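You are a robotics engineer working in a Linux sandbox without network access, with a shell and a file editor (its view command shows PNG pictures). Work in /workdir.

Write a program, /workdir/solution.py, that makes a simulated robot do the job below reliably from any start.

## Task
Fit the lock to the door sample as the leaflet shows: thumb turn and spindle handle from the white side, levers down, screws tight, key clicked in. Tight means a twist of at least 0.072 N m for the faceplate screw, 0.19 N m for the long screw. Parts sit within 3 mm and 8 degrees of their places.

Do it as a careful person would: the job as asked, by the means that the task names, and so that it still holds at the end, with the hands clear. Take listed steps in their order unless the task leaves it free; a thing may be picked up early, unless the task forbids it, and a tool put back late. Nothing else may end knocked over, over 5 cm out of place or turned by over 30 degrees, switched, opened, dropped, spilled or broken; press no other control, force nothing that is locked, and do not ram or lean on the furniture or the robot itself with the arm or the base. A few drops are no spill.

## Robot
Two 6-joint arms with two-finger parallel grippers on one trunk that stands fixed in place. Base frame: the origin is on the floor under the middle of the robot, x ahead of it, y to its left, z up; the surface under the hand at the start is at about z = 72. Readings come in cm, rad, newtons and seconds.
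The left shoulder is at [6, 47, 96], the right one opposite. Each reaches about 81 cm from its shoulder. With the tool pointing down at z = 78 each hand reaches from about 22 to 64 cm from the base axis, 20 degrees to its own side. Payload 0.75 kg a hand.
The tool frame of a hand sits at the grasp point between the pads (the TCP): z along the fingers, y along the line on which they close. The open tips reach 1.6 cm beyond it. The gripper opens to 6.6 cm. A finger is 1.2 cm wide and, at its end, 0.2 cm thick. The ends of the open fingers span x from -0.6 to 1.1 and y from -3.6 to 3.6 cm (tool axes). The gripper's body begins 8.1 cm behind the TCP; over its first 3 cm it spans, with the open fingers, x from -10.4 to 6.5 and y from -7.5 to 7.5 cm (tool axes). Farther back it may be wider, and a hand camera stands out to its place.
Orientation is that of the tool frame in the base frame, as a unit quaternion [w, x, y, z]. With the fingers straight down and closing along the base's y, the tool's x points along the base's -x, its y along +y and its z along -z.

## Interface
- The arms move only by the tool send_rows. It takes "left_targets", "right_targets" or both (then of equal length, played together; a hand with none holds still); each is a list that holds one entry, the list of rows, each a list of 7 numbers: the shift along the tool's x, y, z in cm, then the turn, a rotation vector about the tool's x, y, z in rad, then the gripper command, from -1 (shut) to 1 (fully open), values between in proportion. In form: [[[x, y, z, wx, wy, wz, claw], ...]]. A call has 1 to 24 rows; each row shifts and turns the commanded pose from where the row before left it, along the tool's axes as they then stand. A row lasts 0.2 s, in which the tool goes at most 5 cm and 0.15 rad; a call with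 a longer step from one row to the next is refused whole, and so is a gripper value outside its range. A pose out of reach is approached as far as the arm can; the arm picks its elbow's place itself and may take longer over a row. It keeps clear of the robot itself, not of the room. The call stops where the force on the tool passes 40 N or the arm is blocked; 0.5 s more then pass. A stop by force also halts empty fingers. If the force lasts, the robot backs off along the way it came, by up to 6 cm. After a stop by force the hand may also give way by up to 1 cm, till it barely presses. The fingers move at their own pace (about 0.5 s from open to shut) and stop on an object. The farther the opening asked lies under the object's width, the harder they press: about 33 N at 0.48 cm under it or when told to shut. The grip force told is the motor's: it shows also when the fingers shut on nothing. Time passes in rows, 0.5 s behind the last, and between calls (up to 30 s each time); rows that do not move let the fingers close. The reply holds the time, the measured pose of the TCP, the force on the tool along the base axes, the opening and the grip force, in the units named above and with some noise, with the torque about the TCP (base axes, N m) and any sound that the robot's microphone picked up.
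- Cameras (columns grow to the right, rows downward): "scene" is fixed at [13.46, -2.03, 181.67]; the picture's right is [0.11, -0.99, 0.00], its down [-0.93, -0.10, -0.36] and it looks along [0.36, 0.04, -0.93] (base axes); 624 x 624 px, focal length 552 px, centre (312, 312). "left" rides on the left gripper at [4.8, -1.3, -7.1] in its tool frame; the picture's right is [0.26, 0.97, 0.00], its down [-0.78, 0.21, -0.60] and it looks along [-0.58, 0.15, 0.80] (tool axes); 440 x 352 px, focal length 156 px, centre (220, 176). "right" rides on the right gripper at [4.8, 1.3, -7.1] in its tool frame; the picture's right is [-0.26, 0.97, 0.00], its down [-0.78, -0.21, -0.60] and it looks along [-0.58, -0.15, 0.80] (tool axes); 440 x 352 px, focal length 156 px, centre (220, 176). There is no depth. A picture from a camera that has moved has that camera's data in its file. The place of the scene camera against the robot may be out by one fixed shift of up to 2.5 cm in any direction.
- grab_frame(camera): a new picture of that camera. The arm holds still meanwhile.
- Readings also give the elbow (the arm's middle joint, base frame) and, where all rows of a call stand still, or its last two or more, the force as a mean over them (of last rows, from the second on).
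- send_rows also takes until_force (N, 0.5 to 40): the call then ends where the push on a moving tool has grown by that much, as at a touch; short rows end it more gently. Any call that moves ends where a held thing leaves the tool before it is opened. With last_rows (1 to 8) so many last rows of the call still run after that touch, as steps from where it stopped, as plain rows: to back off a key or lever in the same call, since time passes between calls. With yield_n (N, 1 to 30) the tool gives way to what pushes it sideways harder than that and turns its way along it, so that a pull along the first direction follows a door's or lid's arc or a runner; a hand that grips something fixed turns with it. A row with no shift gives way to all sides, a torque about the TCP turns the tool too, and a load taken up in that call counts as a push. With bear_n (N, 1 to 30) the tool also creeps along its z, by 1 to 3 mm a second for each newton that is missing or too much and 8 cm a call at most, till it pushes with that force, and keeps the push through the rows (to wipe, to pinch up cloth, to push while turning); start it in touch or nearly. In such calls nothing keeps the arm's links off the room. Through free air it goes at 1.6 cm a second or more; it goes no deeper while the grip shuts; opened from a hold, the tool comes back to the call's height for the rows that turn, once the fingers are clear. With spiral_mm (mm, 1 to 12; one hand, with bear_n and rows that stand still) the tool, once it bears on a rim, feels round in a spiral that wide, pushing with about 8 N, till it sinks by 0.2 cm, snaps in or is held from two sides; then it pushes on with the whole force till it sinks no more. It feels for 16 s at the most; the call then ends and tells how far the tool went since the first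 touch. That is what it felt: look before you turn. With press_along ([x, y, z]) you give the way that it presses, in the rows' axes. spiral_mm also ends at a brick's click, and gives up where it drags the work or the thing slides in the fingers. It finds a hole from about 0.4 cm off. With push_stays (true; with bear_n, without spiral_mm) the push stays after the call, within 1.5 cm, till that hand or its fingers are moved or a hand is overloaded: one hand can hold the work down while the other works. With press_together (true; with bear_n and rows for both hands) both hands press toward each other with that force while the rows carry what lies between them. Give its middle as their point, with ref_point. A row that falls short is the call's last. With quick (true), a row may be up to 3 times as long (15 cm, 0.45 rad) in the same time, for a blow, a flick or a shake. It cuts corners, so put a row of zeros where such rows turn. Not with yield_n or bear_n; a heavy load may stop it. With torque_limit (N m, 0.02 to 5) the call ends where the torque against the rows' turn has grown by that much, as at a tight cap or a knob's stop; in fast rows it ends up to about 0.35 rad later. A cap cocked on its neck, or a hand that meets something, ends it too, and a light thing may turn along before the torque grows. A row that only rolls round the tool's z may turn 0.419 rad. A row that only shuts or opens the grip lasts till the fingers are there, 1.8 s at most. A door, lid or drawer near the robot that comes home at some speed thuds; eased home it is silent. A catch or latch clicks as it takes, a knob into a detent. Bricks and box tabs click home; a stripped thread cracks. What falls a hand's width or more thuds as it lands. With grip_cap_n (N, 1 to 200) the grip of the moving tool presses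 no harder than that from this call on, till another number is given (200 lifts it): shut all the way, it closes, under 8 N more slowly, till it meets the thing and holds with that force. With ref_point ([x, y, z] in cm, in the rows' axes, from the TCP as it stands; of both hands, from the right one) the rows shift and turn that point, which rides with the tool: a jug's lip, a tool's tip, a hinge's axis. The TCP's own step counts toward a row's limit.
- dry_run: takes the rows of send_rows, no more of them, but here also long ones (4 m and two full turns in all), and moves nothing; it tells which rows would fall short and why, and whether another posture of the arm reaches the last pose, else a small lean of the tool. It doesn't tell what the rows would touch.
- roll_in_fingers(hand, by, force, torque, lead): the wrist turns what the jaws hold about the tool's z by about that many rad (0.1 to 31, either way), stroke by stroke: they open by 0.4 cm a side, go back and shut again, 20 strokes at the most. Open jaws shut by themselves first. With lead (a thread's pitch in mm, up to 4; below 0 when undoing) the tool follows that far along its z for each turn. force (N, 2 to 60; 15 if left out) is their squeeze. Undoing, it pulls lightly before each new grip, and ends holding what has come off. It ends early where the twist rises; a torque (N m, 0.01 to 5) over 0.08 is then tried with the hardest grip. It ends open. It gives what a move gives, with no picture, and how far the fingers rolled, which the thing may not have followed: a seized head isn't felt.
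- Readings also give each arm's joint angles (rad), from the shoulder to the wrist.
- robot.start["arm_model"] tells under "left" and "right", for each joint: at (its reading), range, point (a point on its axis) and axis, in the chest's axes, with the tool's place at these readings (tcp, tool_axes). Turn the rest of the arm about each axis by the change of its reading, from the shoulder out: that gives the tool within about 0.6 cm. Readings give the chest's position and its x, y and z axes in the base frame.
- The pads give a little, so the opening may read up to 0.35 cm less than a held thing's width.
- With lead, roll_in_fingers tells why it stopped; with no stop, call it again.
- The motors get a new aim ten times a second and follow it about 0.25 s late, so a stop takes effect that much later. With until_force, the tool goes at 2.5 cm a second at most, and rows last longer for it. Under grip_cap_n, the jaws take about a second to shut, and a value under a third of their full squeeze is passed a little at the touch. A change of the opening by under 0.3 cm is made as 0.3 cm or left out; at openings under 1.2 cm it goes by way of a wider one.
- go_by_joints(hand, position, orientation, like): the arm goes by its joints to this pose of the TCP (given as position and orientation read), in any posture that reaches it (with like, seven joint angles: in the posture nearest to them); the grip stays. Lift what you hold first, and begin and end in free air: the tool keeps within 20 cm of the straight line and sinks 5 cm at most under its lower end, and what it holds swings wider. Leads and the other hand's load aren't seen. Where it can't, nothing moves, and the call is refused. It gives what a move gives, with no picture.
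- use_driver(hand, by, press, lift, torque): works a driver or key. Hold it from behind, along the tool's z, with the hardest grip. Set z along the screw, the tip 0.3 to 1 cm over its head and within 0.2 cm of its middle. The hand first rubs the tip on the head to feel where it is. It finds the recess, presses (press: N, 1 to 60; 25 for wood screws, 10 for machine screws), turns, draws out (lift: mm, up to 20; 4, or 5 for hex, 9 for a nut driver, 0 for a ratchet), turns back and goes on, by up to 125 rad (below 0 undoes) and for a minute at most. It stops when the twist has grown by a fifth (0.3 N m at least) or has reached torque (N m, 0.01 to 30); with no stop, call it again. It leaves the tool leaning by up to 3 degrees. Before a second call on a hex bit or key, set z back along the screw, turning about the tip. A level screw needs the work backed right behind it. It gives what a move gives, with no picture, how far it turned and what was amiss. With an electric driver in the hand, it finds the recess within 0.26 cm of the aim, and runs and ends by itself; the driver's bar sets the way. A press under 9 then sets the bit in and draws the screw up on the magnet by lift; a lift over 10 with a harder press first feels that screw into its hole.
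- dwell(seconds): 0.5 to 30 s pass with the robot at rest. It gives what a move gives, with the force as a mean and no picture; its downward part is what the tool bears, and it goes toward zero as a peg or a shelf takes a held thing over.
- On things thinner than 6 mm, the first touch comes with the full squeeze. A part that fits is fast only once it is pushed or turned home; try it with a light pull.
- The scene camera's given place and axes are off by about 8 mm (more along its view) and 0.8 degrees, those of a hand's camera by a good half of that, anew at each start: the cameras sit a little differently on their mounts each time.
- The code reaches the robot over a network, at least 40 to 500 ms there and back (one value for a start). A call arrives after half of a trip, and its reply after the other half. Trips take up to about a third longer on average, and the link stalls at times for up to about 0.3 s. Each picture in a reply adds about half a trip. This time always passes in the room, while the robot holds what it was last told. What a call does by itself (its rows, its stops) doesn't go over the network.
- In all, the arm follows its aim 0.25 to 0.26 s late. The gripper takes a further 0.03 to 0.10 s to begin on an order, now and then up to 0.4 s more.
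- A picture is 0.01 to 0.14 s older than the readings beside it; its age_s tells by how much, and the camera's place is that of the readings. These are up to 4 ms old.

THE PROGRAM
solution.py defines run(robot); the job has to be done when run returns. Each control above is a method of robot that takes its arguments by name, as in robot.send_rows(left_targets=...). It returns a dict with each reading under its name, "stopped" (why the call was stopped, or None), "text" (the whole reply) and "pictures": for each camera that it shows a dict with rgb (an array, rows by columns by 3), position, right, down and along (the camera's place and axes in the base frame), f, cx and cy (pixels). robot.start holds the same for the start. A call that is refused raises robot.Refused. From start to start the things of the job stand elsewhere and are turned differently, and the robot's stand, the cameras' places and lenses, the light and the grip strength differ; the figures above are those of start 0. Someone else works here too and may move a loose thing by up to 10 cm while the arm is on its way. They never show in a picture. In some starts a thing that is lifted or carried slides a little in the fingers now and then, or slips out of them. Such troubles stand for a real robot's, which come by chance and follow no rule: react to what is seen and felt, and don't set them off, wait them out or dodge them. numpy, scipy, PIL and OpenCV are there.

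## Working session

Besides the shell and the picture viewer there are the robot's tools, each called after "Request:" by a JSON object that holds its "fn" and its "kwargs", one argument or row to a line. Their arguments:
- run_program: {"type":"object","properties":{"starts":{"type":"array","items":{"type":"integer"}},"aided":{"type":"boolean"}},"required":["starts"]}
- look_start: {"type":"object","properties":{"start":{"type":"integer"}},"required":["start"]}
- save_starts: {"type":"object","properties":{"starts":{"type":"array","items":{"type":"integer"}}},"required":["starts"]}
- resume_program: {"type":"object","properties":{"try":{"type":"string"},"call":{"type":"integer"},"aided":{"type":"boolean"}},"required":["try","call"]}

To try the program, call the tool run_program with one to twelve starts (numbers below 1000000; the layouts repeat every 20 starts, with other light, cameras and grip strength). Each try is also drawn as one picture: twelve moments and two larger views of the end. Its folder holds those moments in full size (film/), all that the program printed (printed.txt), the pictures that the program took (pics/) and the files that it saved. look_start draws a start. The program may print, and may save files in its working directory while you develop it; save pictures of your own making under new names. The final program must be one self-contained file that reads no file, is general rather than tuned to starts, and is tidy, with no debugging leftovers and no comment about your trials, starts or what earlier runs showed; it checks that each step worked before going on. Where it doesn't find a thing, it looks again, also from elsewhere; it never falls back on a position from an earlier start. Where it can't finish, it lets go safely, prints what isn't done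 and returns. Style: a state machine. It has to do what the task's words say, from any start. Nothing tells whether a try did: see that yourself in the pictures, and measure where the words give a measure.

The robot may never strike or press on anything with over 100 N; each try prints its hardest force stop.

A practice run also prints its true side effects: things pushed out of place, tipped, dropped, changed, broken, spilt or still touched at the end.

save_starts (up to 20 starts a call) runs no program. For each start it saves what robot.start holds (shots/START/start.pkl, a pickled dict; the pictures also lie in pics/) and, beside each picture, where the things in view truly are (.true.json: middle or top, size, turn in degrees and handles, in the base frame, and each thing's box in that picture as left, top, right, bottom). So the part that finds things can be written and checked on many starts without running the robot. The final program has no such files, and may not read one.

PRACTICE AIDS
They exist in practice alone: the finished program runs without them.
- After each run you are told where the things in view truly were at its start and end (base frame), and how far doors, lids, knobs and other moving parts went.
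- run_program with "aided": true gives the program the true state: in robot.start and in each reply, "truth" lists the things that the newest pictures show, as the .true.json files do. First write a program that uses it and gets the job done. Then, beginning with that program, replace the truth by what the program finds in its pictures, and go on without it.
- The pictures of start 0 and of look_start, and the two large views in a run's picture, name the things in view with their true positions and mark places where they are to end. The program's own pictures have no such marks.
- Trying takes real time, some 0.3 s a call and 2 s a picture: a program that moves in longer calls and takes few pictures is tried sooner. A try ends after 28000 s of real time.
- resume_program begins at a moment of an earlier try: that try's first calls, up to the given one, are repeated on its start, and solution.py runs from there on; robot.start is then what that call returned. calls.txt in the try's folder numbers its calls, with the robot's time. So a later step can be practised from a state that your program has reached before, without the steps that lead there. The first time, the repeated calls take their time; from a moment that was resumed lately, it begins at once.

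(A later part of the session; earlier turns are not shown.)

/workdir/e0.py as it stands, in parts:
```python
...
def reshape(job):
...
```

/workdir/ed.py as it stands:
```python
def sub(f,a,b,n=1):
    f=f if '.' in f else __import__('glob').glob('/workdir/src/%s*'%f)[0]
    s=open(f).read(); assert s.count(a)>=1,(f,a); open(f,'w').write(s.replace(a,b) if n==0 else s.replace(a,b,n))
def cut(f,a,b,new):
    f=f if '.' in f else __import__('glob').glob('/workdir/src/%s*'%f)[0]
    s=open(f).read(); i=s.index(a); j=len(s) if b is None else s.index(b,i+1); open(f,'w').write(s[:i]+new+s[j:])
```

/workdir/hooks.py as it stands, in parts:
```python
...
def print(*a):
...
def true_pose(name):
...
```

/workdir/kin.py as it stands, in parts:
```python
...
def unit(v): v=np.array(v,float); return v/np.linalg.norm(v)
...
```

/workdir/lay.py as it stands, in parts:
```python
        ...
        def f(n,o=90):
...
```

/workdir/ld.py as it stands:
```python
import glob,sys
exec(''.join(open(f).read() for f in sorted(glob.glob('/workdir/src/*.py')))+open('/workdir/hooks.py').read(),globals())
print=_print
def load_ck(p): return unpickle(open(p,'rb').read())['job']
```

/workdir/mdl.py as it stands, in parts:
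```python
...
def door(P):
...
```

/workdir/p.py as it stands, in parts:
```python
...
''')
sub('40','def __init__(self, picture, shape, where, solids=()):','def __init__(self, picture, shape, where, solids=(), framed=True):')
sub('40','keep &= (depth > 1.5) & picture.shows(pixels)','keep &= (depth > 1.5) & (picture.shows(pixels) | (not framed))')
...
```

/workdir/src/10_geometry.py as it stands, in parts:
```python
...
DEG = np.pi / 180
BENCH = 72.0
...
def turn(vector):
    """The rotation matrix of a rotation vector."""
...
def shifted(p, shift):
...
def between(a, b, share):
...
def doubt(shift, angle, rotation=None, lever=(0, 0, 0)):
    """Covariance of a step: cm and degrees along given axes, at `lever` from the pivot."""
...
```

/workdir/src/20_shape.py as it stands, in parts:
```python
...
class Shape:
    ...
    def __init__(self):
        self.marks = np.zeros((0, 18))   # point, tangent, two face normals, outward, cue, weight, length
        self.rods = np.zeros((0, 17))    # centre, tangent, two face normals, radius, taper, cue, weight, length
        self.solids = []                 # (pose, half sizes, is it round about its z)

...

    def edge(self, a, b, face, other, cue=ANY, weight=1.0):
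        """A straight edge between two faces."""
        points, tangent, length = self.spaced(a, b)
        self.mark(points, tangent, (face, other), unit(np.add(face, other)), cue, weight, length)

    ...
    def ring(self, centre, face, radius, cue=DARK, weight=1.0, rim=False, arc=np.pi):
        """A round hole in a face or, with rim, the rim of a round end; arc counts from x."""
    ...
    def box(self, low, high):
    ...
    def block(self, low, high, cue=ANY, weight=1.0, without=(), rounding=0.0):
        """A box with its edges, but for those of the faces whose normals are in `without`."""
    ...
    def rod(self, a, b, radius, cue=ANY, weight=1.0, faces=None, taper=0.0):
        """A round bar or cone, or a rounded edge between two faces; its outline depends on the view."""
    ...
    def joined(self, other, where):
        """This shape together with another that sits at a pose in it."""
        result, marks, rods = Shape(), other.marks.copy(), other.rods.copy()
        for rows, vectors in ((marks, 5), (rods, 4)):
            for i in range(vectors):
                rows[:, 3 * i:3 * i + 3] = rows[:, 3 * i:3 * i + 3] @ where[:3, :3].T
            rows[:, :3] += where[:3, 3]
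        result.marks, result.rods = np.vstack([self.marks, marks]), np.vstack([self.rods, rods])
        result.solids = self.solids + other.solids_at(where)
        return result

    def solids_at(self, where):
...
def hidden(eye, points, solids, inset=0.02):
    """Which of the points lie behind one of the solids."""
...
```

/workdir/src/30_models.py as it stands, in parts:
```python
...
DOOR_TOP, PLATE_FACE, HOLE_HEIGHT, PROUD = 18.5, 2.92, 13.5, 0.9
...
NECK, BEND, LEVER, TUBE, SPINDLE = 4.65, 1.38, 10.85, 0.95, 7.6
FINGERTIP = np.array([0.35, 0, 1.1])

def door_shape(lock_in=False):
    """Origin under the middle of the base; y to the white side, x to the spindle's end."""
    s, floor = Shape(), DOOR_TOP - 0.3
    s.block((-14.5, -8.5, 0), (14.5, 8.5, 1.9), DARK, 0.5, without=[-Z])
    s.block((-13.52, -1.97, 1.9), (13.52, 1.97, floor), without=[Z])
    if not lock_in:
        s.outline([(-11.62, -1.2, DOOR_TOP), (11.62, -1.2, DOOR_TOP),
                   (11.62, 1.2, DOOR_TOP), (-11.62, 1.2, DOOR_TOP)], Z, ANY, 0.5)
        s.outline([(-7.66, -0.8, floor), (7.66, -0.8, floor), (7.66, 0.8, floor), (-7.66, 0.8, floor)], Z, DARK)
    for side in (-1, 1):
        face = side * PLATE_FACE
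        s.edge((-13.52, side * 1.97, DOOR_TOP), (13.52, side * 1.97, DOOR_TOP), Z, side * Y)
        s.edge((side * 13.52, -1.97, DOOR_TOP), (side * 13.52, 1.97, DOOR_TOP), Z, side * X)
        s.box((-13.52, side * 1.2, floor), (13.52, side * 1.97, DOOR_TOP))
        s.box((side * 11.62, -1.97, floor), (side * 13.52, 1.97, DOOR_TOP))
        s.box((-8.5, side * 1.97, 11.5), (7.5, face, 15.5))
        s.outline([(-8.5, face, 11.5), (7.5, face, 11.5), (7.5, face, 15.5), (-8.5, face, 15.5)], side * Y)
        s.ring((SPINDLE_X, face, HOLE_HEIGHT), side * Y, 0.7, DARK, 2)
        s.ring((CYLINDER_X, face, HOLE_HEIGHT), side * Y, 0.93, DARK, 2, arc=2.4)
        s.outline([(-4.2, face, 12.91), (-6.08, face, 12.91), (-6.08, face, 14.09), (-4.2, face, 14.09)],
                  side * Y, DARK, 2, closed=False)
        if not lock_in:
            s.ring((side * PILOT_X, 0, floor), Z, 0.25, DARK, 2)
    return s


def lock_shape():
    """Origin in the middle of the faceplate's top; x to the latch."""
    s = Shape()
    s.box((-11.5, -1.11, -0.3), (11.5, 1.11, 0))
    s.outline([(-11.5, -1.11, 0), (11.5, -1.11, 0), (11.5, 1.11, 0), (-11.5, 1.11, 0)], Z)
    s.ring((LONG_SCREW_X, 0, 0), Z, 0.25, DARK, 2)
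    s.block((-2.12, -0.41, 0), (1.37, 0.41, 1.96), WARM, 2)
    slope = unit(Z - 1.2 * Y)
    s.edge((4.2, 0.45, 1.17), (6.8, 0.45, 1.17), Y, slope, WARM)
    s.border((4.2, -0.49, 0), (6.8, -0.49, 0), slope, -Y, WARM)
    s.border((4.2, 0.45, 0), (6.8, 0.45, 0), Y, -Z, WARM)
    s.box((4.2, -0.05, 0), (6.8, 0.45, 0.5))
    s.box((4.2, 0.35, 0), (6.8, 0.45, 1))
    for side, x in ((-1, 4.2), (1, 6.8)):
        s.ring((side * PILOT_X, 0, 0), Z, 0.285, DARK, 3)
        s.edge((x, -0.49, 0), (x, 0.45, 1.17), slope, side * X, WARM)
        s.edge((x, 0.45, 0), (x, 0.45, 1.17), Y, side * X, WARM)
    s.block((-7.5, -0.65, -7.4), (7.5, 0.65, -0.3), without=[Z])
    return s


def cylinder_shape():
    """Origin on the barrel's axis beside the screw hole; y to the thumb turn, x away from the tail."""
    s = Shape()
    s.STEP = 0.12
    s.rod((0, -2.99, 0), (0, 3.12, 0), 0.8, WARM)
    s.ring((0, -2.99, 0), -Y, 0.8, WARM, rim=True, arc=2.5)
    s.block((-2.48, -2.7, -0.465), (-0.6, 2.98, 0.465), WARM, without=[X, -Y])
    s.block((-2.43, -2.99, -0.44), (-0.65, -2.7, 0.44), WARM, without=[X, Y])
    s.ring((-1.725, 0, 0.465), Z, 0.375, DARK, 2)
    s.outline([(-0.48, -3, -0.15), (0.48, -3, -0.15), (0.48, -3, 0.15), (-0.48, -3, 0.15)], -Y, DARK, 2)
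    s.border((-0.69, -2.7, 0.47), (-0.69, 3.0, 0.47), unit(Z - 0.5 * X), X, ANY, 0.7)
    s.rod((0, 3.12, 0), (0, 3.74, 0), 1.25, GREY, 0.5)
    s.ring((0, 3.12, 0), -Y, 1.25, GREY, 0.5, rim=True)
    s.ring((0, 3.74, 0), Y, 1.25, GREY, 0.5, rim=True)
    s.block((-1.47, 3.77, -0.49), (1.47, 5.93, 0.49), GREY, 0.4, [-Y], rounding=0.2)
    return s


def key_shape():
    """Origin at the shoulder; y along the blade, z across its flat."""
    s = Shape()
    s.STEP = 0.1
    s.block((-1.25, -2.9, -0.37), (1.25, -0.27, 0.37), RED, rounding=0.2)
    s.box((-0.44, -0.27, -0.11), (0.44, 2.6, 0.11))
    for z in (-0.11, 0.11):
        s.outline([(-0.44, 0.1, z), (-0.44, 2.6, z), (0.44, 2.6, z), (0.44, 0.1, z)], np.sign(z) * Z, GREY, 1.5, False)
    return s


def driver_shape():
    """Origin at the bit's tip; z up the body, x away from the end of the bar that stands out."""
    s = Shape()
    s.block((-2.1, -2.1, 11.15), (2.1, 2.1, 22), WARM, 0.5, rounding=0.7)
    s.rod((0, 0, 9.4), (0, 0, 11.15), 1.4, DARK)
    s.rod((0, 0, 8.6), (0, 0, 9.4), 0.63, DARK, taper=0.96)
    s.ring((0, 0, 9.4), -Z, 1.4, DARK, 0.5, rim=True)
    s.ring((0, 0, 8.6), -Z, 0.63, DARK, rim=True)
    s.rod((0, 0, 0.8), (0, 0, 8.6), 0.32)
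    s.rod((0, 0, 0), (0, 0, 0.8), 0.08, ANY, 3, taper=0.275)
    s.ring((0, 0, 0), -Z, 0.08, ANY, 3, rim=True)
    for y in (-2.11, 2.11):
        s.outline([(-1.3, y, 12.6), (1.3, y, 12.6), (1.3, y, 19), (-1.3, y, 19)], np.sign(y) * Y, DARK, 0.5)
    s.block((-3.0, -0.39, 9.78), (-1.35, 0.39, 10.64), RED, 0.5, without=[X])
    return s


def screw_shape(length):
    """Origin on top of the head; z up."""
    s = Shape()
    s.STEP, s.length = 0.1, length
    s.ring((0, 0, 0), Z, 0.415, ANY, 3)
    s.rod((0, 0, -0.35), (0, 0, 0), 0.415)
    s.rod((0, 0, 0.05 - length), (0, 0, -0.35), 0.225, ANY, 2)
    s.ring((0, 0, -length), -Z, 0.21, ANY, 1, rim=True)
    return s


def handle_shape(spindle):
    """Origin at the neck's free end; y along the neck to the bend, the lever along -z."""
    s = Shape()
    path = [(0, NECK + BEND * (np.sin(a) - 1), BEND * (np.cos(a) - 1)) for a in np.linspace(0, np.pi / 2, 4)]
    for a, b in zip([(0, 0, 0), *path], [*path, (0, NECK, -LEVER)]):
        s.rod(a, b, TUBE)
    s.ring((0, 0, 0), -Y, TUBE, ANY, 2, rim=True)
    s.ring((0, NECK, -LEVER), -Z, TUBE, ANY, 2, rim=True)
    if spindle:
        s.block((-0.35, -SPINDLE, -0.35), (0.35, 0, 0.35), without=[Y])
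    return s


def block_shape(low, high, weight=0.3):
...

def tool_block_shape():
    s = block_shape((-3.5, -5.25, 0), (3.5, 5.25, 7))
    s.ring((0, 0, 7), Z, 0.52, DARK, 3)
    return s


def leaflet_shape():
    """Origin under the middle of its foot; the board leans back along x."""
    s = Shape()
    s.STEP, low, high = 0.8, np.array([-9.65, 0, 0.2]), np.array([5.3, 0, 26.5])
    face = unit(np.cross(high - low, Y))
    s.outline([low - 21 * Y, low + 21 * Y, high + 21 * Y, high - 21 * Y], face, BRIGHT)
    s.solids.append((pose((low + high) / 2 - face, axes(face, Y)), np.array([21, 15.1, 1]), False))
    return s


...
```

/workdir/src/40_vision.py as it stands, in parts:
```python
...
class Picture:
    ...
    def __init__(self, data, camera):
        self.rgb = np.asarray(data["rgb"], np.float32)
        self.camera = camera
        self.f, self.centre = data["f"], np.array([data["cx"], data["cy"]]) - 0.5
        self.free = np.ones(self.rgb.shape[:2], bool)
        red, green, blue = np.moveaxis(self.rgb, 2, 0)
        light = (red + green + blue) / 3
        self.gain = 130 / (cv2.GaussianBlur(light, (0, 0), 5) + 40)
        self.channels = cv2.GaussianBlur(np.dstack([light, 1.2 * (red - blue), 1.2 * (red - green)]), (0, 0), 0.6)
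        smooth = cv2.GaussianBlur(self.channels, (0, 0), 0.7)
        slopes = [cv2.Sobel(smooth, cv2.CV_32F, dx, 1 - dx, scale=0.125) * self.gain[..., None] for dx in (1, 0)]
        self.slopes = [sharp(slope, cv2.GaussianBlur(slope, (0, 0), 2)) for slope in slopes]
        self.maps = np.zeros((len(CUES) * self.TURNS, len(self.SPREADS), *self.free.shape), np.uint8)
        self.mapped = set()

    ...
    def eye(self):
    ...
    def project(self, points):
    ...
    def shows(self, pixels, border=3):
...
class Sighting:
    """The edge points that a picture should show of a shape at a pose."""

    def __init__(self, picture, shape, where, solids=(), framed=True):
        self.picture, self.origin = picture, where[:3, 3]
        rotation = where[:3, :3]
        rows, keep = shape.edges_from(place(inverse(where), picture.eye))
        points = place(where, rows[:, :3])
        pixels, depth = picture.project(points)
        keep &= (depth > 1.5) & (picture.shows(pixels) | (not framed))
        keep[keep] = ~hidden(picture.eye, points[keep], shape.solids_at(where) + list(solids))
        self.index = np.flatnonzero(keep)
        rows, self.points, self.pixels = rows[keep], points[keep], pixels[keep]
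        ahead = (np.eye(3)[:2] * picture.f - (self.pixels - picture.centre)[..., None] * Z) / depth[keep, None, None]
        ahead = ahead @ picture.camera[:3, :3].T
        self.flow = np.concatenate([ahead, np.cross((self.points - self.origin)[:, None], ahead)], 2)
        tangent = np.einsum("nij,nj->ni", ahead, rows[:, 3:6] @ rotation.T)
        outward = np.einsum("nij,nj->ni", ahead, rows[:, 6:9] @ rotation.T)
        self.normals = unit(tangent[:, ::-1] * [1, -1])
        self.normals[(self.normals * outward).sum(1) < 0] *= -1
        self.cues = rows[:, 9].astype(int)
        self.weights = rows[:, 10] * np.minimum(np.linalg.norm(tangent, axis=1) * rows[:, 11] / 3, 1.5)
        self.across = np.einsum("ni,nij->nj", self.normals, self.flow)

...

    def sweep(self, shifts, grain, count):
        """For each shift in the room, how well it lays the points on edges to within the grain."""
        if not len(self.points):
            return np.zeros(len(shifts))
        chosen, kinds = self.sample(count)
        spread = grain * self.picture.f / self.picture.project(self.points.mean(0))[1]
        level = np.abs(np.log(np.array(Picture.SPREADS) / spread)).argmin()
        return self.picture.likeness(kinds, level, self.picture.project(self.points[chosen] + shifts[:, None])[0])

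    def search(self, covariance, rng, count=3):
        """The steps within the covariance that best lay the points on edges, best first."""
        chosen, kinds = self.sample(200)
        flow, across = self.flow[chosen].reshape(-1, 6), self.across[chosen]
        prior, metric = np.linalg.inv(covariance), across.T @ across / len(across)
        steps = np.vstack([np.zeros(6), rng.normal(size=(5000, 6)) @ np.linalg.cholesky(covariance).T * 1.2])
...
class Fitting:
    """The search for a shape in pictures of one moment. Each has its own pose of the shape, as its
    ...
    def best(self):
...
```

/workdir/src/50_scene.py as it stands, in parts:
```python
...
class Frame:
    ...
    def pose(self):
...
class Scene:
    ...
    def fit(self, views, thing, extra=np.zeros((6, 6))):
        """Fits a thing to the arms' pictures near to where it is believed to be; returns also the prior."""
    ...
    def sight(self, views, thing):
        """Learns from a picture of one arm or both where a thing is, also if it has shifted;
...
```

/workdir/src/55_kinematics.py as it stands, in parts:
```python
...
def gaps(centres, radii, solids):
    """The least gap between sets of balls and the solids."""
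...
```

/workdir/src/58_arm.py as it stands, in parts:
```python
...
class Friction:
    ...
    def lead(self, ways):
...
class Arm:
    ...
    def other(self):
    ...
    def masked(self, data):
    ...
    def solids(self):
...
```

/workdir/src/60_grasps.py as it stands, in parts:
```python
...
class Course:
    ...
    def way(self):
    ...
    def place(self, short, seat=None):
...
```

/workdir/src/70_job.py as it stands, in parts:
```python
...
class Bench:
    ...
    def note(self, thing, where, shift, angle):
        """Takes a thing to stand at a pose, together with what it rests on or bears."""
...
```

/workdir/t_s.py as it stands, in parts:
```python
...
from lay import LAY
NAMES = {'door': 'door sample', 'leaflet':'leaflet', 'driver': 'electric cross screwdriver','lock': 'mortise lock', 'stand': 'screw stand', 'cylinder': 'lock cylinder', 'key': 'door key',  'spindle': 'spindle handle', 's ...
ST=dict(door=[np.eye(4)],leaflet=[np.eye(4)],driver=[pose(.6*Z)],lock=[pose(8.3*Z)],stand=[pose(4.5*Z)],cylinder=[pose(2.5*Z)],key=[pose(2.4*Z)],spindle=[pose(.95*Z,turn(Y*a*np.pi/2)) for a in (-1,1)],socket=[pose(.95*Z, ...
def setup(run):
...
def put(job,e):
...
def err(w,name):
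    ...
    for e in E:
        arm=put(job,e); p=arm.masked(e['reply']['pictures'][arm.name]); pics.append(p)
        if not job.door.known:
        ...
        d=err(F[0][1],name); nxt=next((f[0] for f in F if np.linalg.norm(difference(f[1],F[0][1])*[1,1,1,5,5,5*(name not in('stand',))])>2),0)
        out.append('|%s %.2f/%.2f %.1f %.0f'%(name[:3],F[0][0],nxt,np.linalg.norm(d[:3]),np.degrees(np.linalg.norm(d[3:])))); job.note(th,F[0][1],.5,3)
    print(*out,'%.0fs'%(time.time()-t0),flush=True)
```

View /workdir/v/a.png

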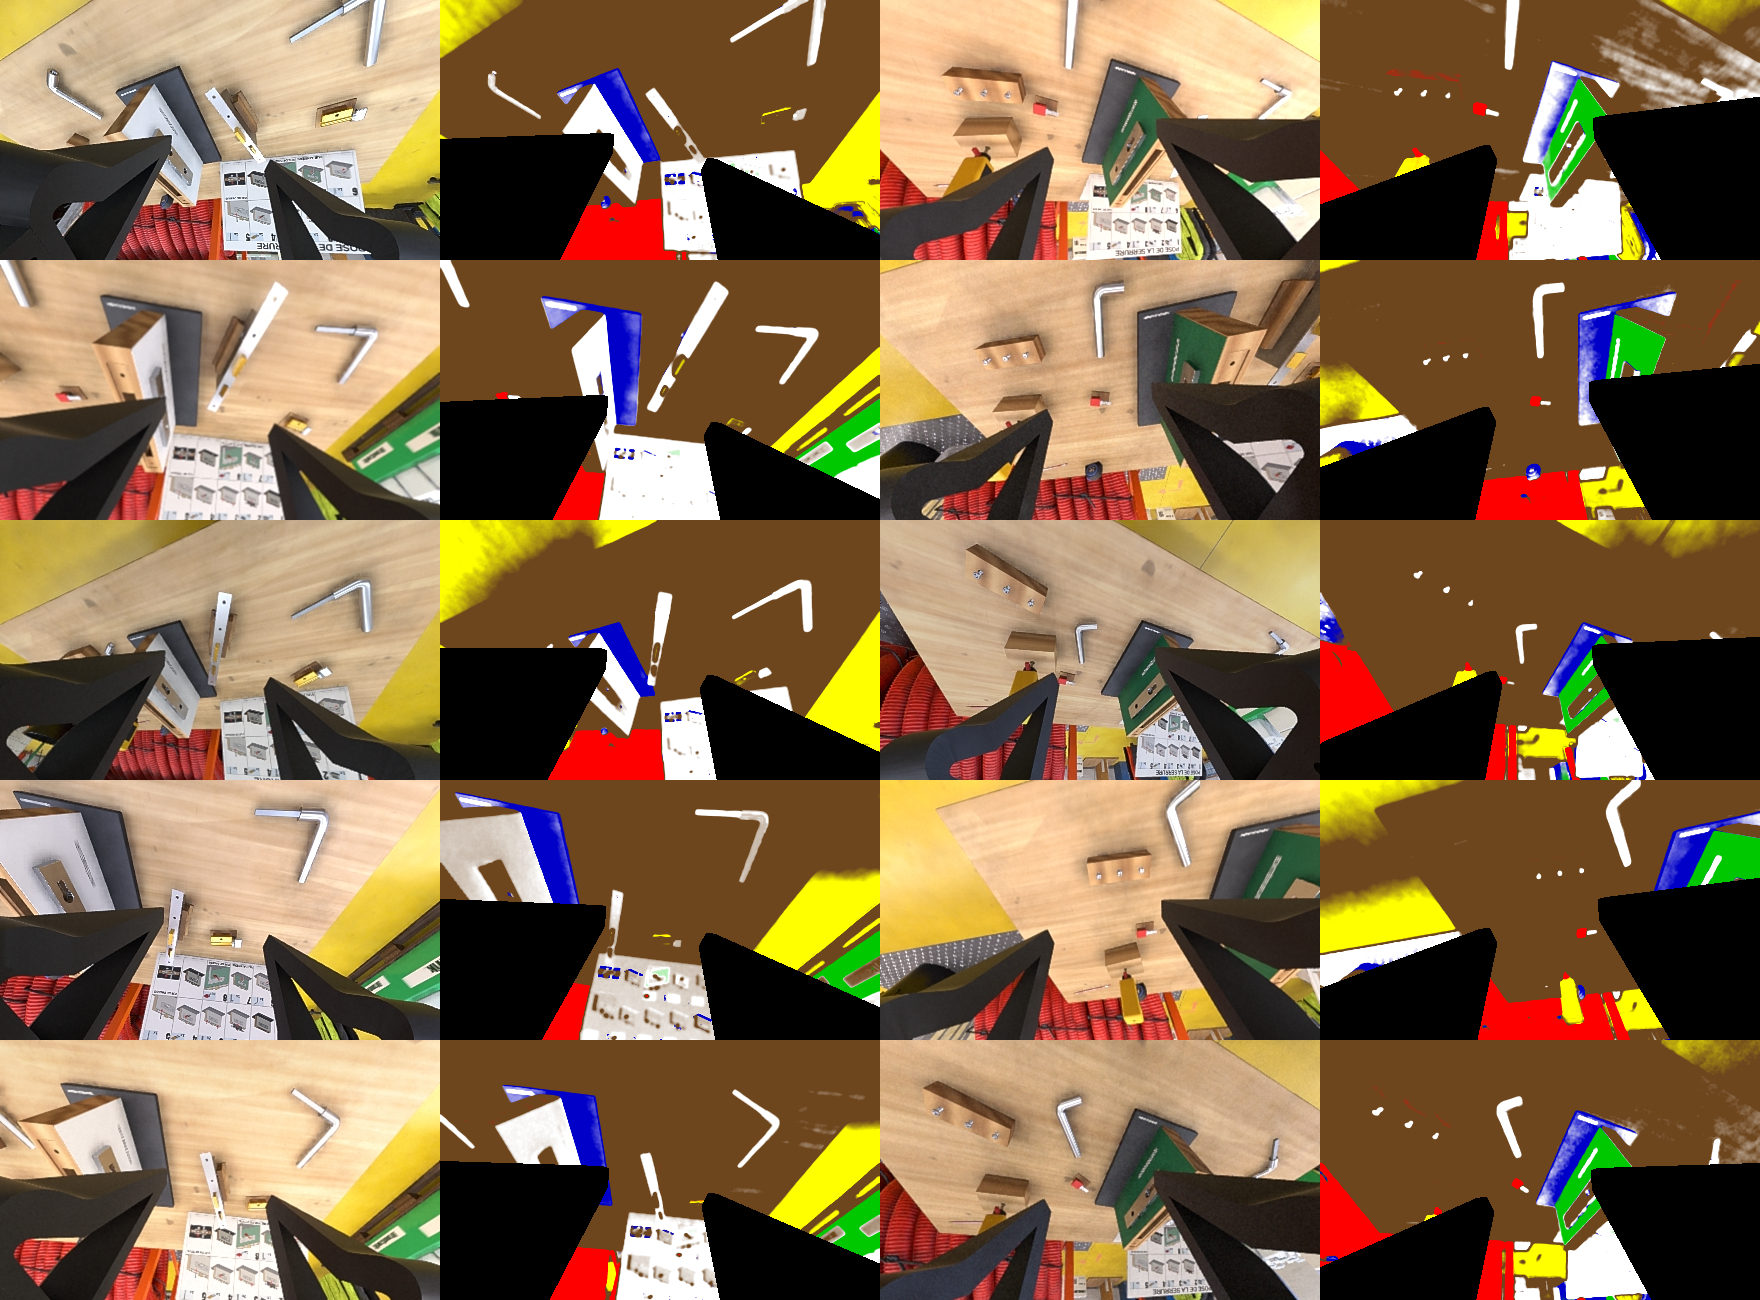

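```bash
cd /workdir && cp -r src old/src_077 && cat > src/45_search.py <<'EOF'


# ----------------------------------------------------------------------------
# Search: where on the bench a shape stands, by its colours and then by its edges.
# ----------------------------------------------------------------------------

def lattice(low, high, step):
    xs, ys = (np.arange(a, b + step / 2, step) for a, b in zip(low, high))
    return np.stack([*np.meshgrid(xs, ys, indexing="ij"), np.zeros((len(xs), len(ys)))], 2)


def ramp(value, none, full):
    return np.clip((value - none) / (full - none), 0, 1)


def colours(picture):
    """How much each pixel looks like each of the COLOURS, judged against the wood of the bench."""
    logs = np.log(cv2.GaussianBlur(picture.rgb, (0, 0), 0.7) + 10)
    redness, yellowness = logs[..., 0] - logs[..., 1], logs[..., 1] - logs[..., 2]
    pixels, _ = picture.project(lattice((38, -45), (68, 45), 1) + BENCH * Z)
    u, v = pixels[picture.shows(pixels)].astype(int).T
    tones = np.column_stack([redness[v, u], yellowness[v, u]])
    wood = np.median(np.vstack([(0.18, 0.22), tones[tones.min(1) > 0.06]]), 0)
    red, green = ramp(redness - 0.4 * yellowness, 0.35, 0.55), ramp(redness, -0.12, -0.35)
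    yellow = ramp(yellowness - wood[1] - 1.2 * (redness - wood[0]), 0.13, 0.3) * (1 - green)
    grey = ramp(np.maximum(redness / wood[0], yellowness / wood[1]), 0.8, 0.5) * (1 - green)
    return np.dstack([np.maximum(1 - grey - yellow - red - green, 0), grey, yellow, red, green]).astype(np.float32)


class Search:
    """Pictures of the whole bench, less what the known solids take up or hide."""
    GRAIN, MARGIN = 0.5, 60
    PLACES = lattice((22, -62), (96, 62), GRAIN)

    def __init__(self, pictures, solids):
        self.pictures, self.solids, self.charts = pictures, solids, {}
        self.colours = [colours(picture) for picture in pictures]

    def chart(self, height):
        """The colours of all places at a height over the bench, by the pictures that show them."""
        if height not in self.charts:
            points, total, weights = self.PLACES + (BENCH + height) * Z, 0.02, 0.1
            for picture, tones in zip(self.pictures, self.colours):
                pixels, _ = picture.project(points)
                shown = picture.shows(pixels)
                shown[shown] = ~hidden(picture.eye, points[shown], self.solids, inset=-0.5)
                seen = np.zeros((*shown.shape, len(COLOURS)), np.float32)
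                seen[shown] = tones[tuple(np.round(pixels[shown][:, ::-1]).astype(int).T)]
                weight = (shown * 900 / ((points - picture.eye) ** 2).sum(2))[..., None]
                total, weights = total + weight * (seen + cv2.dilate(seen, None)) / 2, weights + weight
            chart = cv2.GaussianBlur((total / weights).astype(np.float32), (0, 0), 0.7)
            self.charts[height] = [np.pad(layer, self.MARGIN, constant_values=0.2) for layer in np.moveaxis(chart, 2, 0)]
        return self.charts[height]

    def match(self, spots, angle):
        """For each place, how well the spots of every colour fit there when turned by an angle."""
        rows, columns = self.PLACES.shape[:2]
        corners = np.round(spots[:, :2] @ turn(angle * Z)[:2, :2].T / self.GRAIN).astype(int) + self.MARGIN
        layers = np.array([self.chart(round(2 * height) / 2)[int(colour)][i:i + rows, j:j + columns]
                           for (i, j), (height, colour) in zip(corners, spots[:, 2:])])
        return np.prod([layers[spots[:, 3] == colour].mean(0) + 0.05 for colour in set(spots[:, 3])], 0)

    def leads(self, shape, stance, swing):
        """Merits and poses at which the shape's colours show, with wood around them. A stance is a pose
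        over the origin, from which the shape may be turned by the swing either way."""
        spots = np.column_stack([place(stance, shape.spots[:, :3]), shape.spots[:, 3]])
        around = lattice((-25, -25), (25, 25), self.GRAIN).reshape(-1, 3) + spots[:, 2].min() * Z
        around = around[np.abs(gaps(around[:, None], 0, shape.solids_at(stance)) - 1.5) < 0.25]
        around = np.random.default_rng(0).permutation(around)[:40]
        spots = np.vstack([spots, np.pad(around, ((0, 0), (0, 1)))])
        middle = spots[:, :3].mean(0) * [1, 1, 0]
        angles = np.arange(-swing, swing + 1, 6) * DEG
        merits = np.array([self.match(spots - np.r_[middle, 0], angle) for angle in angles])
        for _ in range(6):
            k, i, j = np.unravel_index(merits.argmax(), merits.shape)
            yield merits[k, i, j], pose(self.PLACES[i, j] + BENCH * Z, turn(angles[k] * Z)) @ shifted(stance, -middle)
            merits[np.cos(angles - angles[k]) > 0.9, max(i - 6, 0):i + 7, max(j - 6, 0):j + 7] = 0

    def confirm(self, shape, where, covariance):
        """The shape's fit to the picture that shows most of it."""
        picture = max(self.pictures, key=lambda picture: Sighting(picture, shape, where, self.solids).weights.sum())
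        return Fitting([picture], [self.solids], shape, where, covariance).best()

    def find(self, shape, stances, swing, covariance):
        """The pose at which both colours and edges fit best, if they do."""
        leads = sorted((lead for stance in stances for lead in self.leads(shape, stance, swing)), key=lambda lead: -lead[0])
        fits = [(merit, self.confirm(shape, where, covariance)) for merit, where in leads[:8] if merit > 0.6 * leads[0][0]]
        self.dev = leads, fits
        fits = [(merit * fit.support ** 2, fit.poses[0]) for merit, fit in fits if merit > 0.1 and fit.support > shape.LEAST]
        return max(fits, key=lambda fit: fit[0], default=(0, None))[1]
EOF
python3 - <<'EOF'
from ed import *
sub('20','''np.float32)


class Shape:''','''np.float32)
COLOURS = ["wood", "grey", "yellow", "red", "green"]


class Shape:''')
sub('20','''        self.solids = []   ''','''        self.spots = np.zeros((0, 4))    # point, colour
        self.solids = []   ''')
sub('20','''    def edge(self, a''','''    def tint(self, colour, a, b, count):
        """A row of spots by whose colour the shape is found."""
        self.spots = np.vstack([self.spots, np.linspace([*a, COLOURS.index(colour)], [*b, COLOURS.index(colour)], count)])

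    def edge(self, a''')
sub('20','''        result.solids = self.solids + other.solids_at(where)''','''        result.solids, result.spots = self.solids + other.solids_at(where), self.spots''')
sub('30','''        face = side * PLATE_FACE
''','''        face = side * PLATE_FACE
        s.tint("grey", (-13, side * 7, 1.5), (13, side * 7, 1.5), 6)
        s.tint("green", (-12.5, -2, 7 + 3 * side), (12.5, -2, 7 + 3 * side), 8)
''')
sub('30','''    s.box((-11.5, -1.11''','''    s.tint("grey", (-11, 0, 0), (-3.5, 0, 0), 5)
    s.tint("grey", (8.5, 0, 0), (11, 0, 0), 3)
    s.tint("yellow", (-1.4, 0, 0.8), (0.7, 0, 0.8), 3)
    s.tint("yellow", (4.8, 0, 0.5), (6.2, 0, 0.5), 2)
    s.box((-11.5, -1.11''')
sub('30','''    s.rod((0, -2.99, 0)''','''    s.tint("yellow", (0, -2.3, 0.2), (0, 2.3, 0.2), 4)
    s.tint("yellow", (-1.7, -2.3, 0.2), (-1.7, 2.3, 0.2), 4)
    s.tint("grey", (-0.8, 4.8, 0.2), (0.8, 4.8, 0.2), 3)
    s.rod((0, -2.99, 0)''')
sub('30','''    s.block((-1.25, -2.9''','''    s.tint("red", (-0.5, -1.6, 0), (0.5, -1.6, 0), 3)
    s.tint("grey", (0, 0.6, 0), (0, 2.1, 0), 3)
    s.block((-1.25, -2.9''')
sub('30','''    s.block((-2.1, -2.1, 11.15)''','''    s.tint("yellow", (0, 0, 12), (0, 0, 21.5), 3)
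    s.tint("red", (-2.7, 0, 10.2), (-2, 0, 10.2), 2)
    s.block((-2.1, -2.1, 11.15)''')
sub('30','''    s.ring((0, 0, 0), Z, 0.415''','''    s.tint("grey", (0, 0, -0.2), (0, 0, 0.3 - length), 5)
    s.ring((0, 0, 0), Z, 0.415''')
sub('30','''    s.ring((0, 0, 0), -Y, TUBE''','''    s.tint("grey", (0, 0.6, 0), (0, 3.2, 0), 4)
    s.tint("grey", (0, NECK, -1.4), (0, NECK, 0.6 - LEVER), 6)
    s.ring((0, 0, 0), -Y, TUBE''')
sub('30','''    if spindle:
''','''    if spindle:
        s.tint("grey", (0, 0.5 - SPINDLE, 0), (0, -1, 0), 6)
''')
sub('30','''    face = unit(np.cross(high - low, Y))
''','''    face = unit(np.cross(high - low, Y))
    for level in (low + 0.06 * (high - low), (low + high) / 2):
        s.tint("grey", level - 20 * Y, level + 20 * Y, 15)
''')
sub('30','''def tool_block_shape():''','''def full_stand_shape():
    """The screw stand with its screws. Origin in the middle of its top."""
    s = block_shape((-2, -6, -4.5), (2, 6, 0))
    s.tint("grey", (0, -4, 1.2), (0, 4, 1.2), 3)
    for _, length, position in SCREWS:
        s = s.joined(screw_shape(length), pose(position))
    return s


def tool_block_shape():''')
sub('30','''FINGERTIP =''','''SCREWS = [("near screw", 2.4, (0, 4, 1.45)), ("far screw", 2.4, (0, 0, 1.45)), ("long screw", 5.8, (0, -4, 1.75))]
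FINGERTIP =''')
sub('40',''', solids=(), framed=True):''',''', solids=()):''')
sub('40','''(picture.shows(pixels) | (not framed))''','''picture.shows(pixels)''')
cut('40','    def sweep(','    def search(','')
EOF
cat > t_s2.py <<'EOF'
from t_s import *
from sheet import sheet
def rep(S,name,w):
    leads,fits=S.dev; e=lambda w:(np.linalg.norm(err(w,name)[:3]),np.degrees(np.linalg.norm(err(w,name)[3:])))
    good=lambda w:e(w)[0]<2.5+2*(name in('door','leaflet')) and e(w)[1]<20
    g=max([(m*f.support**2,m,f.support) for m,f in fits if good(f.poses[0])],default=(0,0,0)); b=max([(m*f.support**2,m,f.support) for m,f in fits if not good(f.poses[0])],default=(0,0,0))
    far=max([m for m,w in leads if e(w)[0]>8],default=0)
    return '|%s %.0f,%.0f/%.0f,%.0f/%.0f %s'%(name[:3],*(100*np.r_[g[1:],b[1:],far]),'NONE' if w is None else ('%.1f %.0f'%e(w))+('' if good(w) else ' BAD'))
for run in sys.argv[1:]:
    job,E=setup(run); t0=time.time(); out=[run[-2:]]
    E=[dict(arm=a.name,joints=a.joints,reply=job.robot.start) for a in job.scene.arms]+E
    pics=[put(job,e).masked(e['reply']['pictures'][e['arm']]) for e in E]
    S=Search(pics,[]); w=S.find(job.door.shape,[np.eye(4)],30,doubt(2,3)); out.append(rep(S,'door',w))
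    job.note(job.door,true_pose('door sample'),.3,1)
    for e,p in sorted(zip(E,pics),key=lambda ep:-Sighting(ep[1],job.door.shape,job.door.pose).weights.sum()): job.scene.sight({put(job,e):p},job.door)
    for e,p in zip(E,pics): p.camera=put(job,e).camera.pose
    for name in list(NAMES)[1:]:
        th=getattr(job,name); S=Search(pics,job.scene.solids())
        shape={'stand':full_stand_shape(),'driver':th.shape.joined(job.block.shape,pose(-.6*Z))}.get(name,th.shape)
        w=S.find(shape,ST[name],60 if name in('stand','driver','leaflet') else 180,doubt([1.5,1.5,.3],[1,1,4]) if name=='leaflet' else doubt([.5,.5,.2],[1,1,6])); out.append(rep(S,name,w))
        if w is not None: job.note(th,w,.5,3)
    print(*out,'%.0fs'%(time.time()-t0),flush=True)
EOF
export OMP_NUM_THREADS=1; python3 t_s2.py 077_start6{0,1,2,3,4} > o1.txt 2>&1 & python3 t_s2.py 077_start6{5,6,7,8,9} > o2.txt 2>&1; wait; cat o1.txt o2.txt
```

```text
60 |doo 37,85/0,0/18 1.3 3 |lea 51,91/51,38/51 0.3 1 |dri 67,74/70,45/17 0.4 0 |loc 63,93/45,70/31 0.2 1 |sta 80,86/81,36/81 0.5 0 |cyl 102,73/0,0/37 0.1 0 |key 96,78/73,20/28 0.2 0 |spi 99,70/96,51/77 0.1 0 |soc 100,82/73,45/82 0.1 1 28s
61 |doo 29,77/0,0/0 1.4 5 |lea 55,93/50,51/55 0.6 1 |dri 71,76/59,42/19 0.1 1 |loc 60,75/48,63/39 0.4 2 |sta 67,84/69,50/85 0.2 0 |cyl 88,70/0,0/41 0.4 0 |key 91,85/0,0/34 0.1 0 |spi 94,59/95,50/76 0.3 0 |soc 97,66/70,40/73 0.2 1 27s
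62 |doo 24,69/0,0/12 2.7 4 |lea 53,87/0,0/53 0.4 1 |dri 62,77/55,40/17 0.2 1 |loc 69,64/43,53/22 0.2 2 |sta 76,78/66,48/82 0.0 0 |cyl 100,57/0,0/30 0.2 1 |key 90,85/0,0/22 0.0 2 |spi 97,60/96,57/79 0.2 1 |soc 100,55/73,38/73 0.1 2 25s
63 |doo 31,81/20,65/15 2.3 5 |lea 54,86/50,23/54 0.2 1 |dri 73,81/73,50/29 0.5 1 |loc 79,85/53,75/27 0.1 3 |sta 66,80/63,50/72 0.3 1 |cyl 88,59/0,0/33 0.0 1 |key 93,81/0,0/22 0.2 1 |spi 95,72/95,47/78 0.1 1 |soc 101,55/66,39/70 0.4 1 27s
64 |doo 31,78/0,0/0 1.4 2 |lea 53,89/49,30/54 0.4 1 |dri 78,79/76,56/21 0.2 2 |loc 71,79/43,64/19 0.1 1 |sta 75,78/72,47/78 0.1 0 |cyl 101,64/65,34/0 0.1 2 |key 94,84/63,31/16 0.1 2 |spi 99,73/99,49/79 0.3 1 |soc 102,57/69,41/78 0.4 1 26s
65 |doo 27,74/0,0/18 2.0 4 |lea 51,86/51,56/51 0.2 1 |dri 75,76/68,26/24 0.3 1 |loc 66,66/42,53/22 0.2 2 |sta 73,79/62,48/77 0.2 0 |cyl 96,70/0,0/36 0.1 1 |key 82,70/53,19/20 0.3 2 |spi 94,63/69,42/77 0.2 1 |soc 101,53/72,46/77 0.2 0 29s
66 |doo 20,82/13,24/0 0.4 1 |lea 53,80/47,33/53 0.6 1 |dri 66,75/60,34/16 0.6 1 |loc 57,79/42,63/30 0.4 1 |sta 68,83/61,50/83 0.5 0 |cyl 105,59/0,0/47 0.4 1 |key 101,80/0,0/31 0.5 1 |spi 94,67/77,51/77 0.3 1 |soc 101,52/67,41/73 0.6 2 26s
67 |doo 26,82/0,0/0 1.3 3 |lea 52,93/52,28/52 0.3 1 |dri 73,67/69,37/25 0.4 12 |loc 60,76/39,70/21 0.1 1 |sta 74,77/69,43/76 0.1 0 |cyl 103,68/0,0/36 0.2 0 |key 81,82/0,0/16 0.1 1 |spi 94,65/93,61/76 0.2 0 |soc 99,61/76,39/76 0.4 2 25s
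68 |doo 31,71/0,0/0 1.8 3 |lea 51,94/50,61/56 0.3 0 |dri 75,62/67,31/22 0.4 2 |loc 41,77/33,65/29 0.1 3 |sta 0,0/70,34/70 NONE |cyl 96,56/0,0/35 0.1 2 |key 90,66/0,0/16 0.2 1 |spi 94,58/92,36/77 0.5 1 |soc 100,48/70,36/73 NONE 26s
69 |doo 42,87/0,0/20 0.6 1 |lea 53,86/52,59/54 0.4 1 |dri 75,75/74,33/21 0.3 2 |loc 62,74/47,66/42 0.4 2 |sta 67,84/64,47/68 0.2 0 |cyl 103,61/64,36/41 0.3 1 |key 91,80/67,25/33 0.1 1 |spi 96,58/94,40/78 0.3 1 |soc 101,60/72,39/77 0.1 2 25s
```

```bash
cd /workdir && python3 - <<'EOF'
from ed import *
cut('45','        around = np.random.default_rng(0).permutation','        for _ in range(6):','''        around = np.pad(np.random.default_rng(0).permutation(around)[:40], ((0, 0), (0, 1)))
        middle, angles = spots.mean(0) * [1, 1, 0, 0], np.arange(-swing, swing + 1, 6) * DEG
        merits = np.array([self.match(spots - middle, angle) * self.match(around - middle, angle) for angle in angles])
''')
sub('45','shifted(stance, -middle)','shifted(stance, -middle[:3])')
cut('45','    def confirm(',None,'''    def confirm(self, shape, where, covariance, apart):
        """The shape's fit to the two pictures that show most of it; they may disagree by `apart`."""
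        pictures = sorted(self.pictures, key=lambda picture: -Sighting(picture, shape, where, self.solids).weights.sum())
        covariance = np.tile(covariance, (2, 2)) + np.kron(np.eye(2), apart)
        return Fitting(pictures[:2], [self.solids] * 2, shape, where, covariance).best()

    def find(self, shape, stances, swing, apart):
        """The pose at which both colours and edges fit best, if they do."""
        leads = sorted((lead for stance in stances for lead in self.leads(shape, stance, swing)), key=lambda lead: -lead[0])
        size = 0.3 + 0.03 * np.ptp(shape.spots[:, :3], axis=0).max()
        fits = [(merit, self.confirm(shape, where, doubt([size, size, 0.05], [1, 1, 6]), apart))
                for merit, where in leads[:6] if merit > max(0.6 * leads[0][0], 0.1)]
        self.dev = leads, fits
        fits = [(merit * fit.support ** 2, between(*fit.poses, 0.5)) for merit, fit in fits if fit.support + 0.2 * merit > 0.6]
        return max(fits, key=lambda fit: fit[0], default=(0, None))[1]
''')
sub('30','''    for _, length, position in SCREWS''','''    s.tint("wood", (0, -2, 1.2), (0, 2, 1.2), 2)
    for _, length, position in SCREWS''')
sub('30','''(0, -1, 0), 6)
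''','''(0, -1, 0), 6)
        for z in (-0.8, 0.8):
            s.tint("wood", (0, 1 - SPINDLE, z), (0, -1.5, z), 5)
''')
sub('t_s2.py',"doubt([1.5,1.5,.3],[1,1,4]) if name=='leaflet' else doubt([.5,.5,.2],[1,1,6])","doubt(.25,.7)")
EOF
export OMP_NUM_THREADS=1; python3 t_s2.py 077_start6{0,1,2,3,4} 069_start3{0,1,2} > o1.txt 2>&1 & python3 t_s2.py 077_start6{5,6,7,8,9} 069_start3{4,6,9} > o2.txt 2>&1; wait; cat o1.txt o2.txt
```

```text
60 |doo 37,80/0,0/18 0.7 1 |lea 51,93/48,36/51 0.3 1 |dri 71,73/55,47/17 0.4 1 |loc 64,88/46,73/31 0.1 1 |sta 82,82/59,52/57 0.4 0 |cyl 103,71/0,0/40 0.1 0 |key 92,82/0,0/29 0.2 1 |spi 85,70/68,46/66 0.1 1 |soc 100,68/73,38/81 0.1 0 58s
61 |doo 30,82/0,0/0 1.3 3 |lea 55,92/0,0/55 0.5 1 |dri 70,77/54,47/19 0.1 1 |loc 61,75/48,66/39 0.3 4 |sta 69,81/53,47/56 0.2 1 |cyl 88,73/0,0/42 0.4 0 |key 92,83/0,0/35 0.1 1 |spi 77,63/69,50/67 0.4 1 |soc 96,67/68,50/77 0.2 0 64s
62 |doo 24,78/0,0/13 1.1 2 |lea 52,86/48,44/52 0.3 1 |dri 62,81/60,40/17 0.2 1 |loc 69,72/46,62/21 0.3 1 |sta 78,82/55,37/55 0.1 0 |cyl 100,51/60,29/31 0.3 1 |key 90,84/0,0/22 0.1 0 |spi 86,62/66,47/69 0.2 1 |soc 100,56/74,37/74 0.5 1 68s
63 |doo 31,82/19,69/15 1.4 3 |lea 54,87/51,73/54 0.2 0 |dri 73,81/55,53/30 0.4 1 |loc 80,83/53,70/28 0.1 2 |sta 67,80/49,56/61 0.3 1 |cyl 87,61/0,0/35 0.0 1 |key 93,81/0,0/22 0.2 1 |spi 89,63/74,45/68 0.1 1 |soc 100,59/73,45/73 0.3 1 64s
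64 |doo 31,83/0,0/0 1.5 2 |lea 53,90/49,46/54 0.3 0 |dri 76,77/65,46/22 0.2 1 |loc 70,84/43,50/20 0.2 1 |sta 76,76/56,54/55 0.1 0 |cyl 103,67/0,0/0 0.2 0 |key 94,83/0,0/15 0.1 0 |spi 85,63/70,43/72 0.2 1 |soc 102,53/68,43/77 0.3 0 67s
30 |doo 20,74/0,0/12 0.3 1 |lea 50,80/54,35/54 0.2 1 |dri 51,60/41,30/23 0.3 1 |loc 28,80/25,69/33 0.1 3 |sta 55,69/59,42/59 0.2 1 |cyl 89,59/0,0/43 0.1 1 |key 90,74/0,0/16 0.2 2 |spi 79,57/66,46/68 0.1 1 |soc 101,52/73,38/79 0.2 1 69s
31 |doo 29,69/0,0/15 1.9 3 |lea 49,85/46,57/50 0.4 1 |dri 73,72/50,47/26 0.4 1 |loc 66,76/48,58/29 0.3 1 |sta 0,0/47,35/53 NONE |cyl 87,60/0,0/32 0.3 0 |key 56,73/34,31/33 0.3 1 |spi 78,62/64,44/66 0.5 1 |soc 97,52/65,45/71 0.1 1 58s
32 |doo 30,84/0,0/17 1.6 2 |lea 49,90/46,23/49 0.3 0 |dri 70,79/67,43/19 0.4 1 |loc 83,84/50,49/38 0.1 1 |sta 61,74/56,36/56 0.4 2 |cyl 97,60/0,0/51 0.1 2 |key 87,77/0,0/25 0.3 2 |spi 81,65/63,47/63 0.2 1 |soc 100,58/76,38/76 0.2 0 57s
65 |doo 27,81/0,0/18 1.7 3 |lea 51,89/51,16/51 0.3 0 |dri 75,76/61,41/23 0.3 1 |loc 63,66/43,54/21 0.2 0 |sta 77,80/55,54/55 0.2 0 |cyl 96,67/0,0/36 0.1 0 |key 81,80/0,0/20 0.2 0 |spi 82,62/69,37/69 0.2 2 |soc 102,58/72,48/77 0.3 1 60s
66 |doo 20,83/14,67/0 2.2 2 |lea 53,84/52,33/53 0.5 1 |dri 66,78/66,32/17 0.6 1 |loc 57,77/42,58/31 0.4 3 |sta 73,79/51,48/65 0.5 0 |cyl 105,65/0,0/53 0.5 1 |key 99,82/0,0/32 0.5 0 |spi 83,68/69,44/69 0.3 1 |soc 101,56/75,39/75 0.5 2 71s
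67 |doo 26,84/0,0/14 1.5 2 |lea 53,90/50,34/53 0.4 1 |dri 73,77/63,44/25 0.2 1 |loc 61,80/39,74/22 0.1 1 |sta 75,79/52,56/57 0.1 0 |cyl 103,70/0,0/35 0.2 0 |key 81,79/0,0/16 0.1 0 |spi 86,66/74,51/68 0.2 1 |soc 100,63/71,43/75 0.2 1 64s
68 |doo 30,80/0,0/16 0.5 3 |lea 54,90/50,38/54 0.3 0 |dri 75,63/53,37/22 0.5 3 |loc 41,78/35,64/29 0.1 3 |sta 53,64/56,33/56 0.3 1 |cyl 98,59/0,0/35 0.1 1 |key 88,65/0,0/16 0.2 0 |spi 85,63/73,39/67 0.2 2 |soc 100,48/69,35/74 0.1 2 70s
69 |doo 41,85/0,0/20 0.4 2 |lea 53,89/48,29/52 0.3 1 |dri 73,78/66,36/21 0.2 2 |loc 65,83/48,67/41 0.3 2 |sta 71,81/52,58/52 0.2 0 |cyl 103,66/0,0/47 0.3 1 |key 88,81/0,0/31 0.1 0 |spi 84,63/78,43/71 0.3 1 |soc 102,57/78,39/78 0.2 2 61s
34 |doo 24,85/16,59/13 2.8 5 |lea 48,91/47,51/48 0.3 0 |dri 63,74/48,44/16 0.2 0 |loc 78,74/0,0/24 0.2 0 |sta 68,76/59,45/60 0.1 0 |cyl 92,70/0,0/38 0.2 0 |key 84,80/0,0/15 0.2 1 |spi 79,67/64,50/50 0.3 1 |soc 97,57/72,51/72 0.2 1 49s
36 |doo 21,87/0,0/16 1.4 4 |lea 55,90/49,71/55 0.3 1 |dri 67,83/60,46/31 0.3 0 |loc 71,84/49,70/22 0.1 0 |sta 0,0/56,48/56 NONE |cyl 96,67/0,0/0 0.1 1 |key 86,84/0,0/15 0.2 0 |spi 73,59/63,63/64 0.1 1 |soc 94,58/63,40/67 0.1 1 55s
39 |doo 25,80/0,0/0 1.7 3 |lea 49,85/52,31/52 0.5 1 |dri 63,77/56,39/15 0.8 0 |loc 70,73/44,56/27 0.3 0 |sta 47,78/58,36/58 0.6 0 |cyl 87,53/0,0/39 0.3 2 |key 80,76/65,36/14 0.5 1 |spi 80,59/67,41/67 0.3 1 |soc 100,55/71,40/74 0.5 1 57s
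```

```bash
cd /workdir && python3 - <<'EOF'
from ed import *
sub('45','''                total, weights = total + weight * (seen + cv2.dilate(seen, None)) / 2, weights + weight''','''                total, weights = total + weight * seen, weights + weight''')
sub('45','''                weight = (shown''','''                seen[..., 1:] = 0.4 * seen[..., 1:] + 0.6 * cv2.dilate(seen[..., 1:], None)
                weight = (shown''')
sub('30','(0, -2, 1.2), (0, 2, 1.2), 2)','(0, -6, 1.2), (0, 6, 1.2), 4)')
sub('30','for z in (-0.8, 0.8):','for z in (-0.9, 0.9):')
EOF
export OMP_NUM_THREADS=1; python3 t_s2.py 077_start6{1,8} 069_start3{0,1} > o1.txt 2>&1 & python3 t_s2.py 077_start69 069_start3{6,9} 069_start24 > o2.txt 2>&1; wait; cat o1.txt o2.txt
```

```text
61 |doo 30,82/0,0/0 1.3 3 |lea 55,92/48,20/55 0.5 1 |dri 68,77/52,47/15 0.1 1 |loc 62,75/49,66/39 0.3 4 |sta 73,81/49,37/53 0.2 1 |cyl 90,73/0,0/41 0.4 0 |key 94,83/0,0/30 0.1 1 |spi 77,63/59,50/68 0.4 1 |soc 97,67/69,50/78 0.2 0 60s
68 |doo 31,80/0,0/17 0.5 3 |lea 54,90/50,38/54 0.3 0 |dri 74,63/56,37/19 0.5 3 |loc 42,78/35,64/27 0.1 3 |sta 57,64/50,33/50 0.3 1 |cyl 99,59/0,0/32 0.1 1 |key 91,65/0,0/16 0.2 0 |spi 82,57/68,39/68 0.2 2 |soc 101,48/69,35/76 0.1 2 66s
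30 |doo 21,74/0,0/12 0.3 1 |lea 50,80/54,35/54 0.2 1 |dri 52,60/44,30/20 0.3 1 |loc 28,80/25,69/30 0.1 3 |sta 59,69/54,41/54 0.2 1 |cyl 90,59/0,0/39 0.1 1 |key 92,74/0,0/15 0.2 2 |spi 80,57/68,39/68 0.1 1 |soc 101,52/73,42/80 0.2 1 66s
31 |doo 29,69/0,0/14 1.9 3 |lea 50,85/46,57/50 0.4 1 |dri 72,72/55,47/25 0.4 1 |loc 68,76/50,58/29 0.3 1 |sta 0,0/44,35/52 NONE |cyl 88,60/0,0/30 0.3 0 |key 58,72/36,31/29 0.2 1 |spi 65,61/58,44/67 0.4 1 |soc 97,52/66,45/72 0.1 1 52s
69 |doo 42,85/0,0/19 0.4 2 |lea 53,89/47,28/53 0.3 1 |dri 75,76/56,44/18 0.2 0 |loc 67,83/50,67/40 0.3 2 |sta 76,81/50,44/50 0.2 0 |cyl 104,66/0,0/46 0.3 1 |key 90,81/0,0/27 0.1 0 |spi 81,63/65,43/72 0.3 1 |soc 102,57/73,40/79 0.2 2 57s
36 |doo 20,87/0,0/0 1.4 4 |lea 53,90/49,71/53 0.3 1 |dri 65,83/50,52/28 0.3 0 |loc 74,84/51,70/21 0.1 0 |sta 47,81/53,51/56 0.1 1 |cyl 96,67/0,0/0 0.1 1 |key 88,84/0,0/15 0.2 0 |spi 71,59/55,63/65 0.1 0 |soc 95,58/64,40/70 0.1 1 55s
39 |doo 25,80/0,0/0 1.7 3 |lea 49,85/50,31/50 0.5 1 |dri 62,77/48,48/0 0.8 0 |loc 73,73/44,56/25 0.3 0 |sta 51,78/55,36/55 0.6 0 |cyl 88,53/0,0/36 0.3 2 |key 84,76/68,36/14 0.5 1 |spi 80,59/68,41/68 0.3 1 |soc 100,55/72,40/75 0.5 1 55s
24 |doo 30,77/0,0/17 1.5 3 |lea 50,86/48,38/50 0.4 1 |dri 69,69/69,39/17 0.2 2 |loc 63,75/45,60/26 0.2 1 |sta 47,72/44,51/53 0.1 0 |cyl 79,58/0,0/33 0.1 0 |key 81,73/0,0/15 0.1 0 |spi 75,60/55,48/68 0.2 2 |soc 97,52/70,39/74 0.5 2 52s
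```

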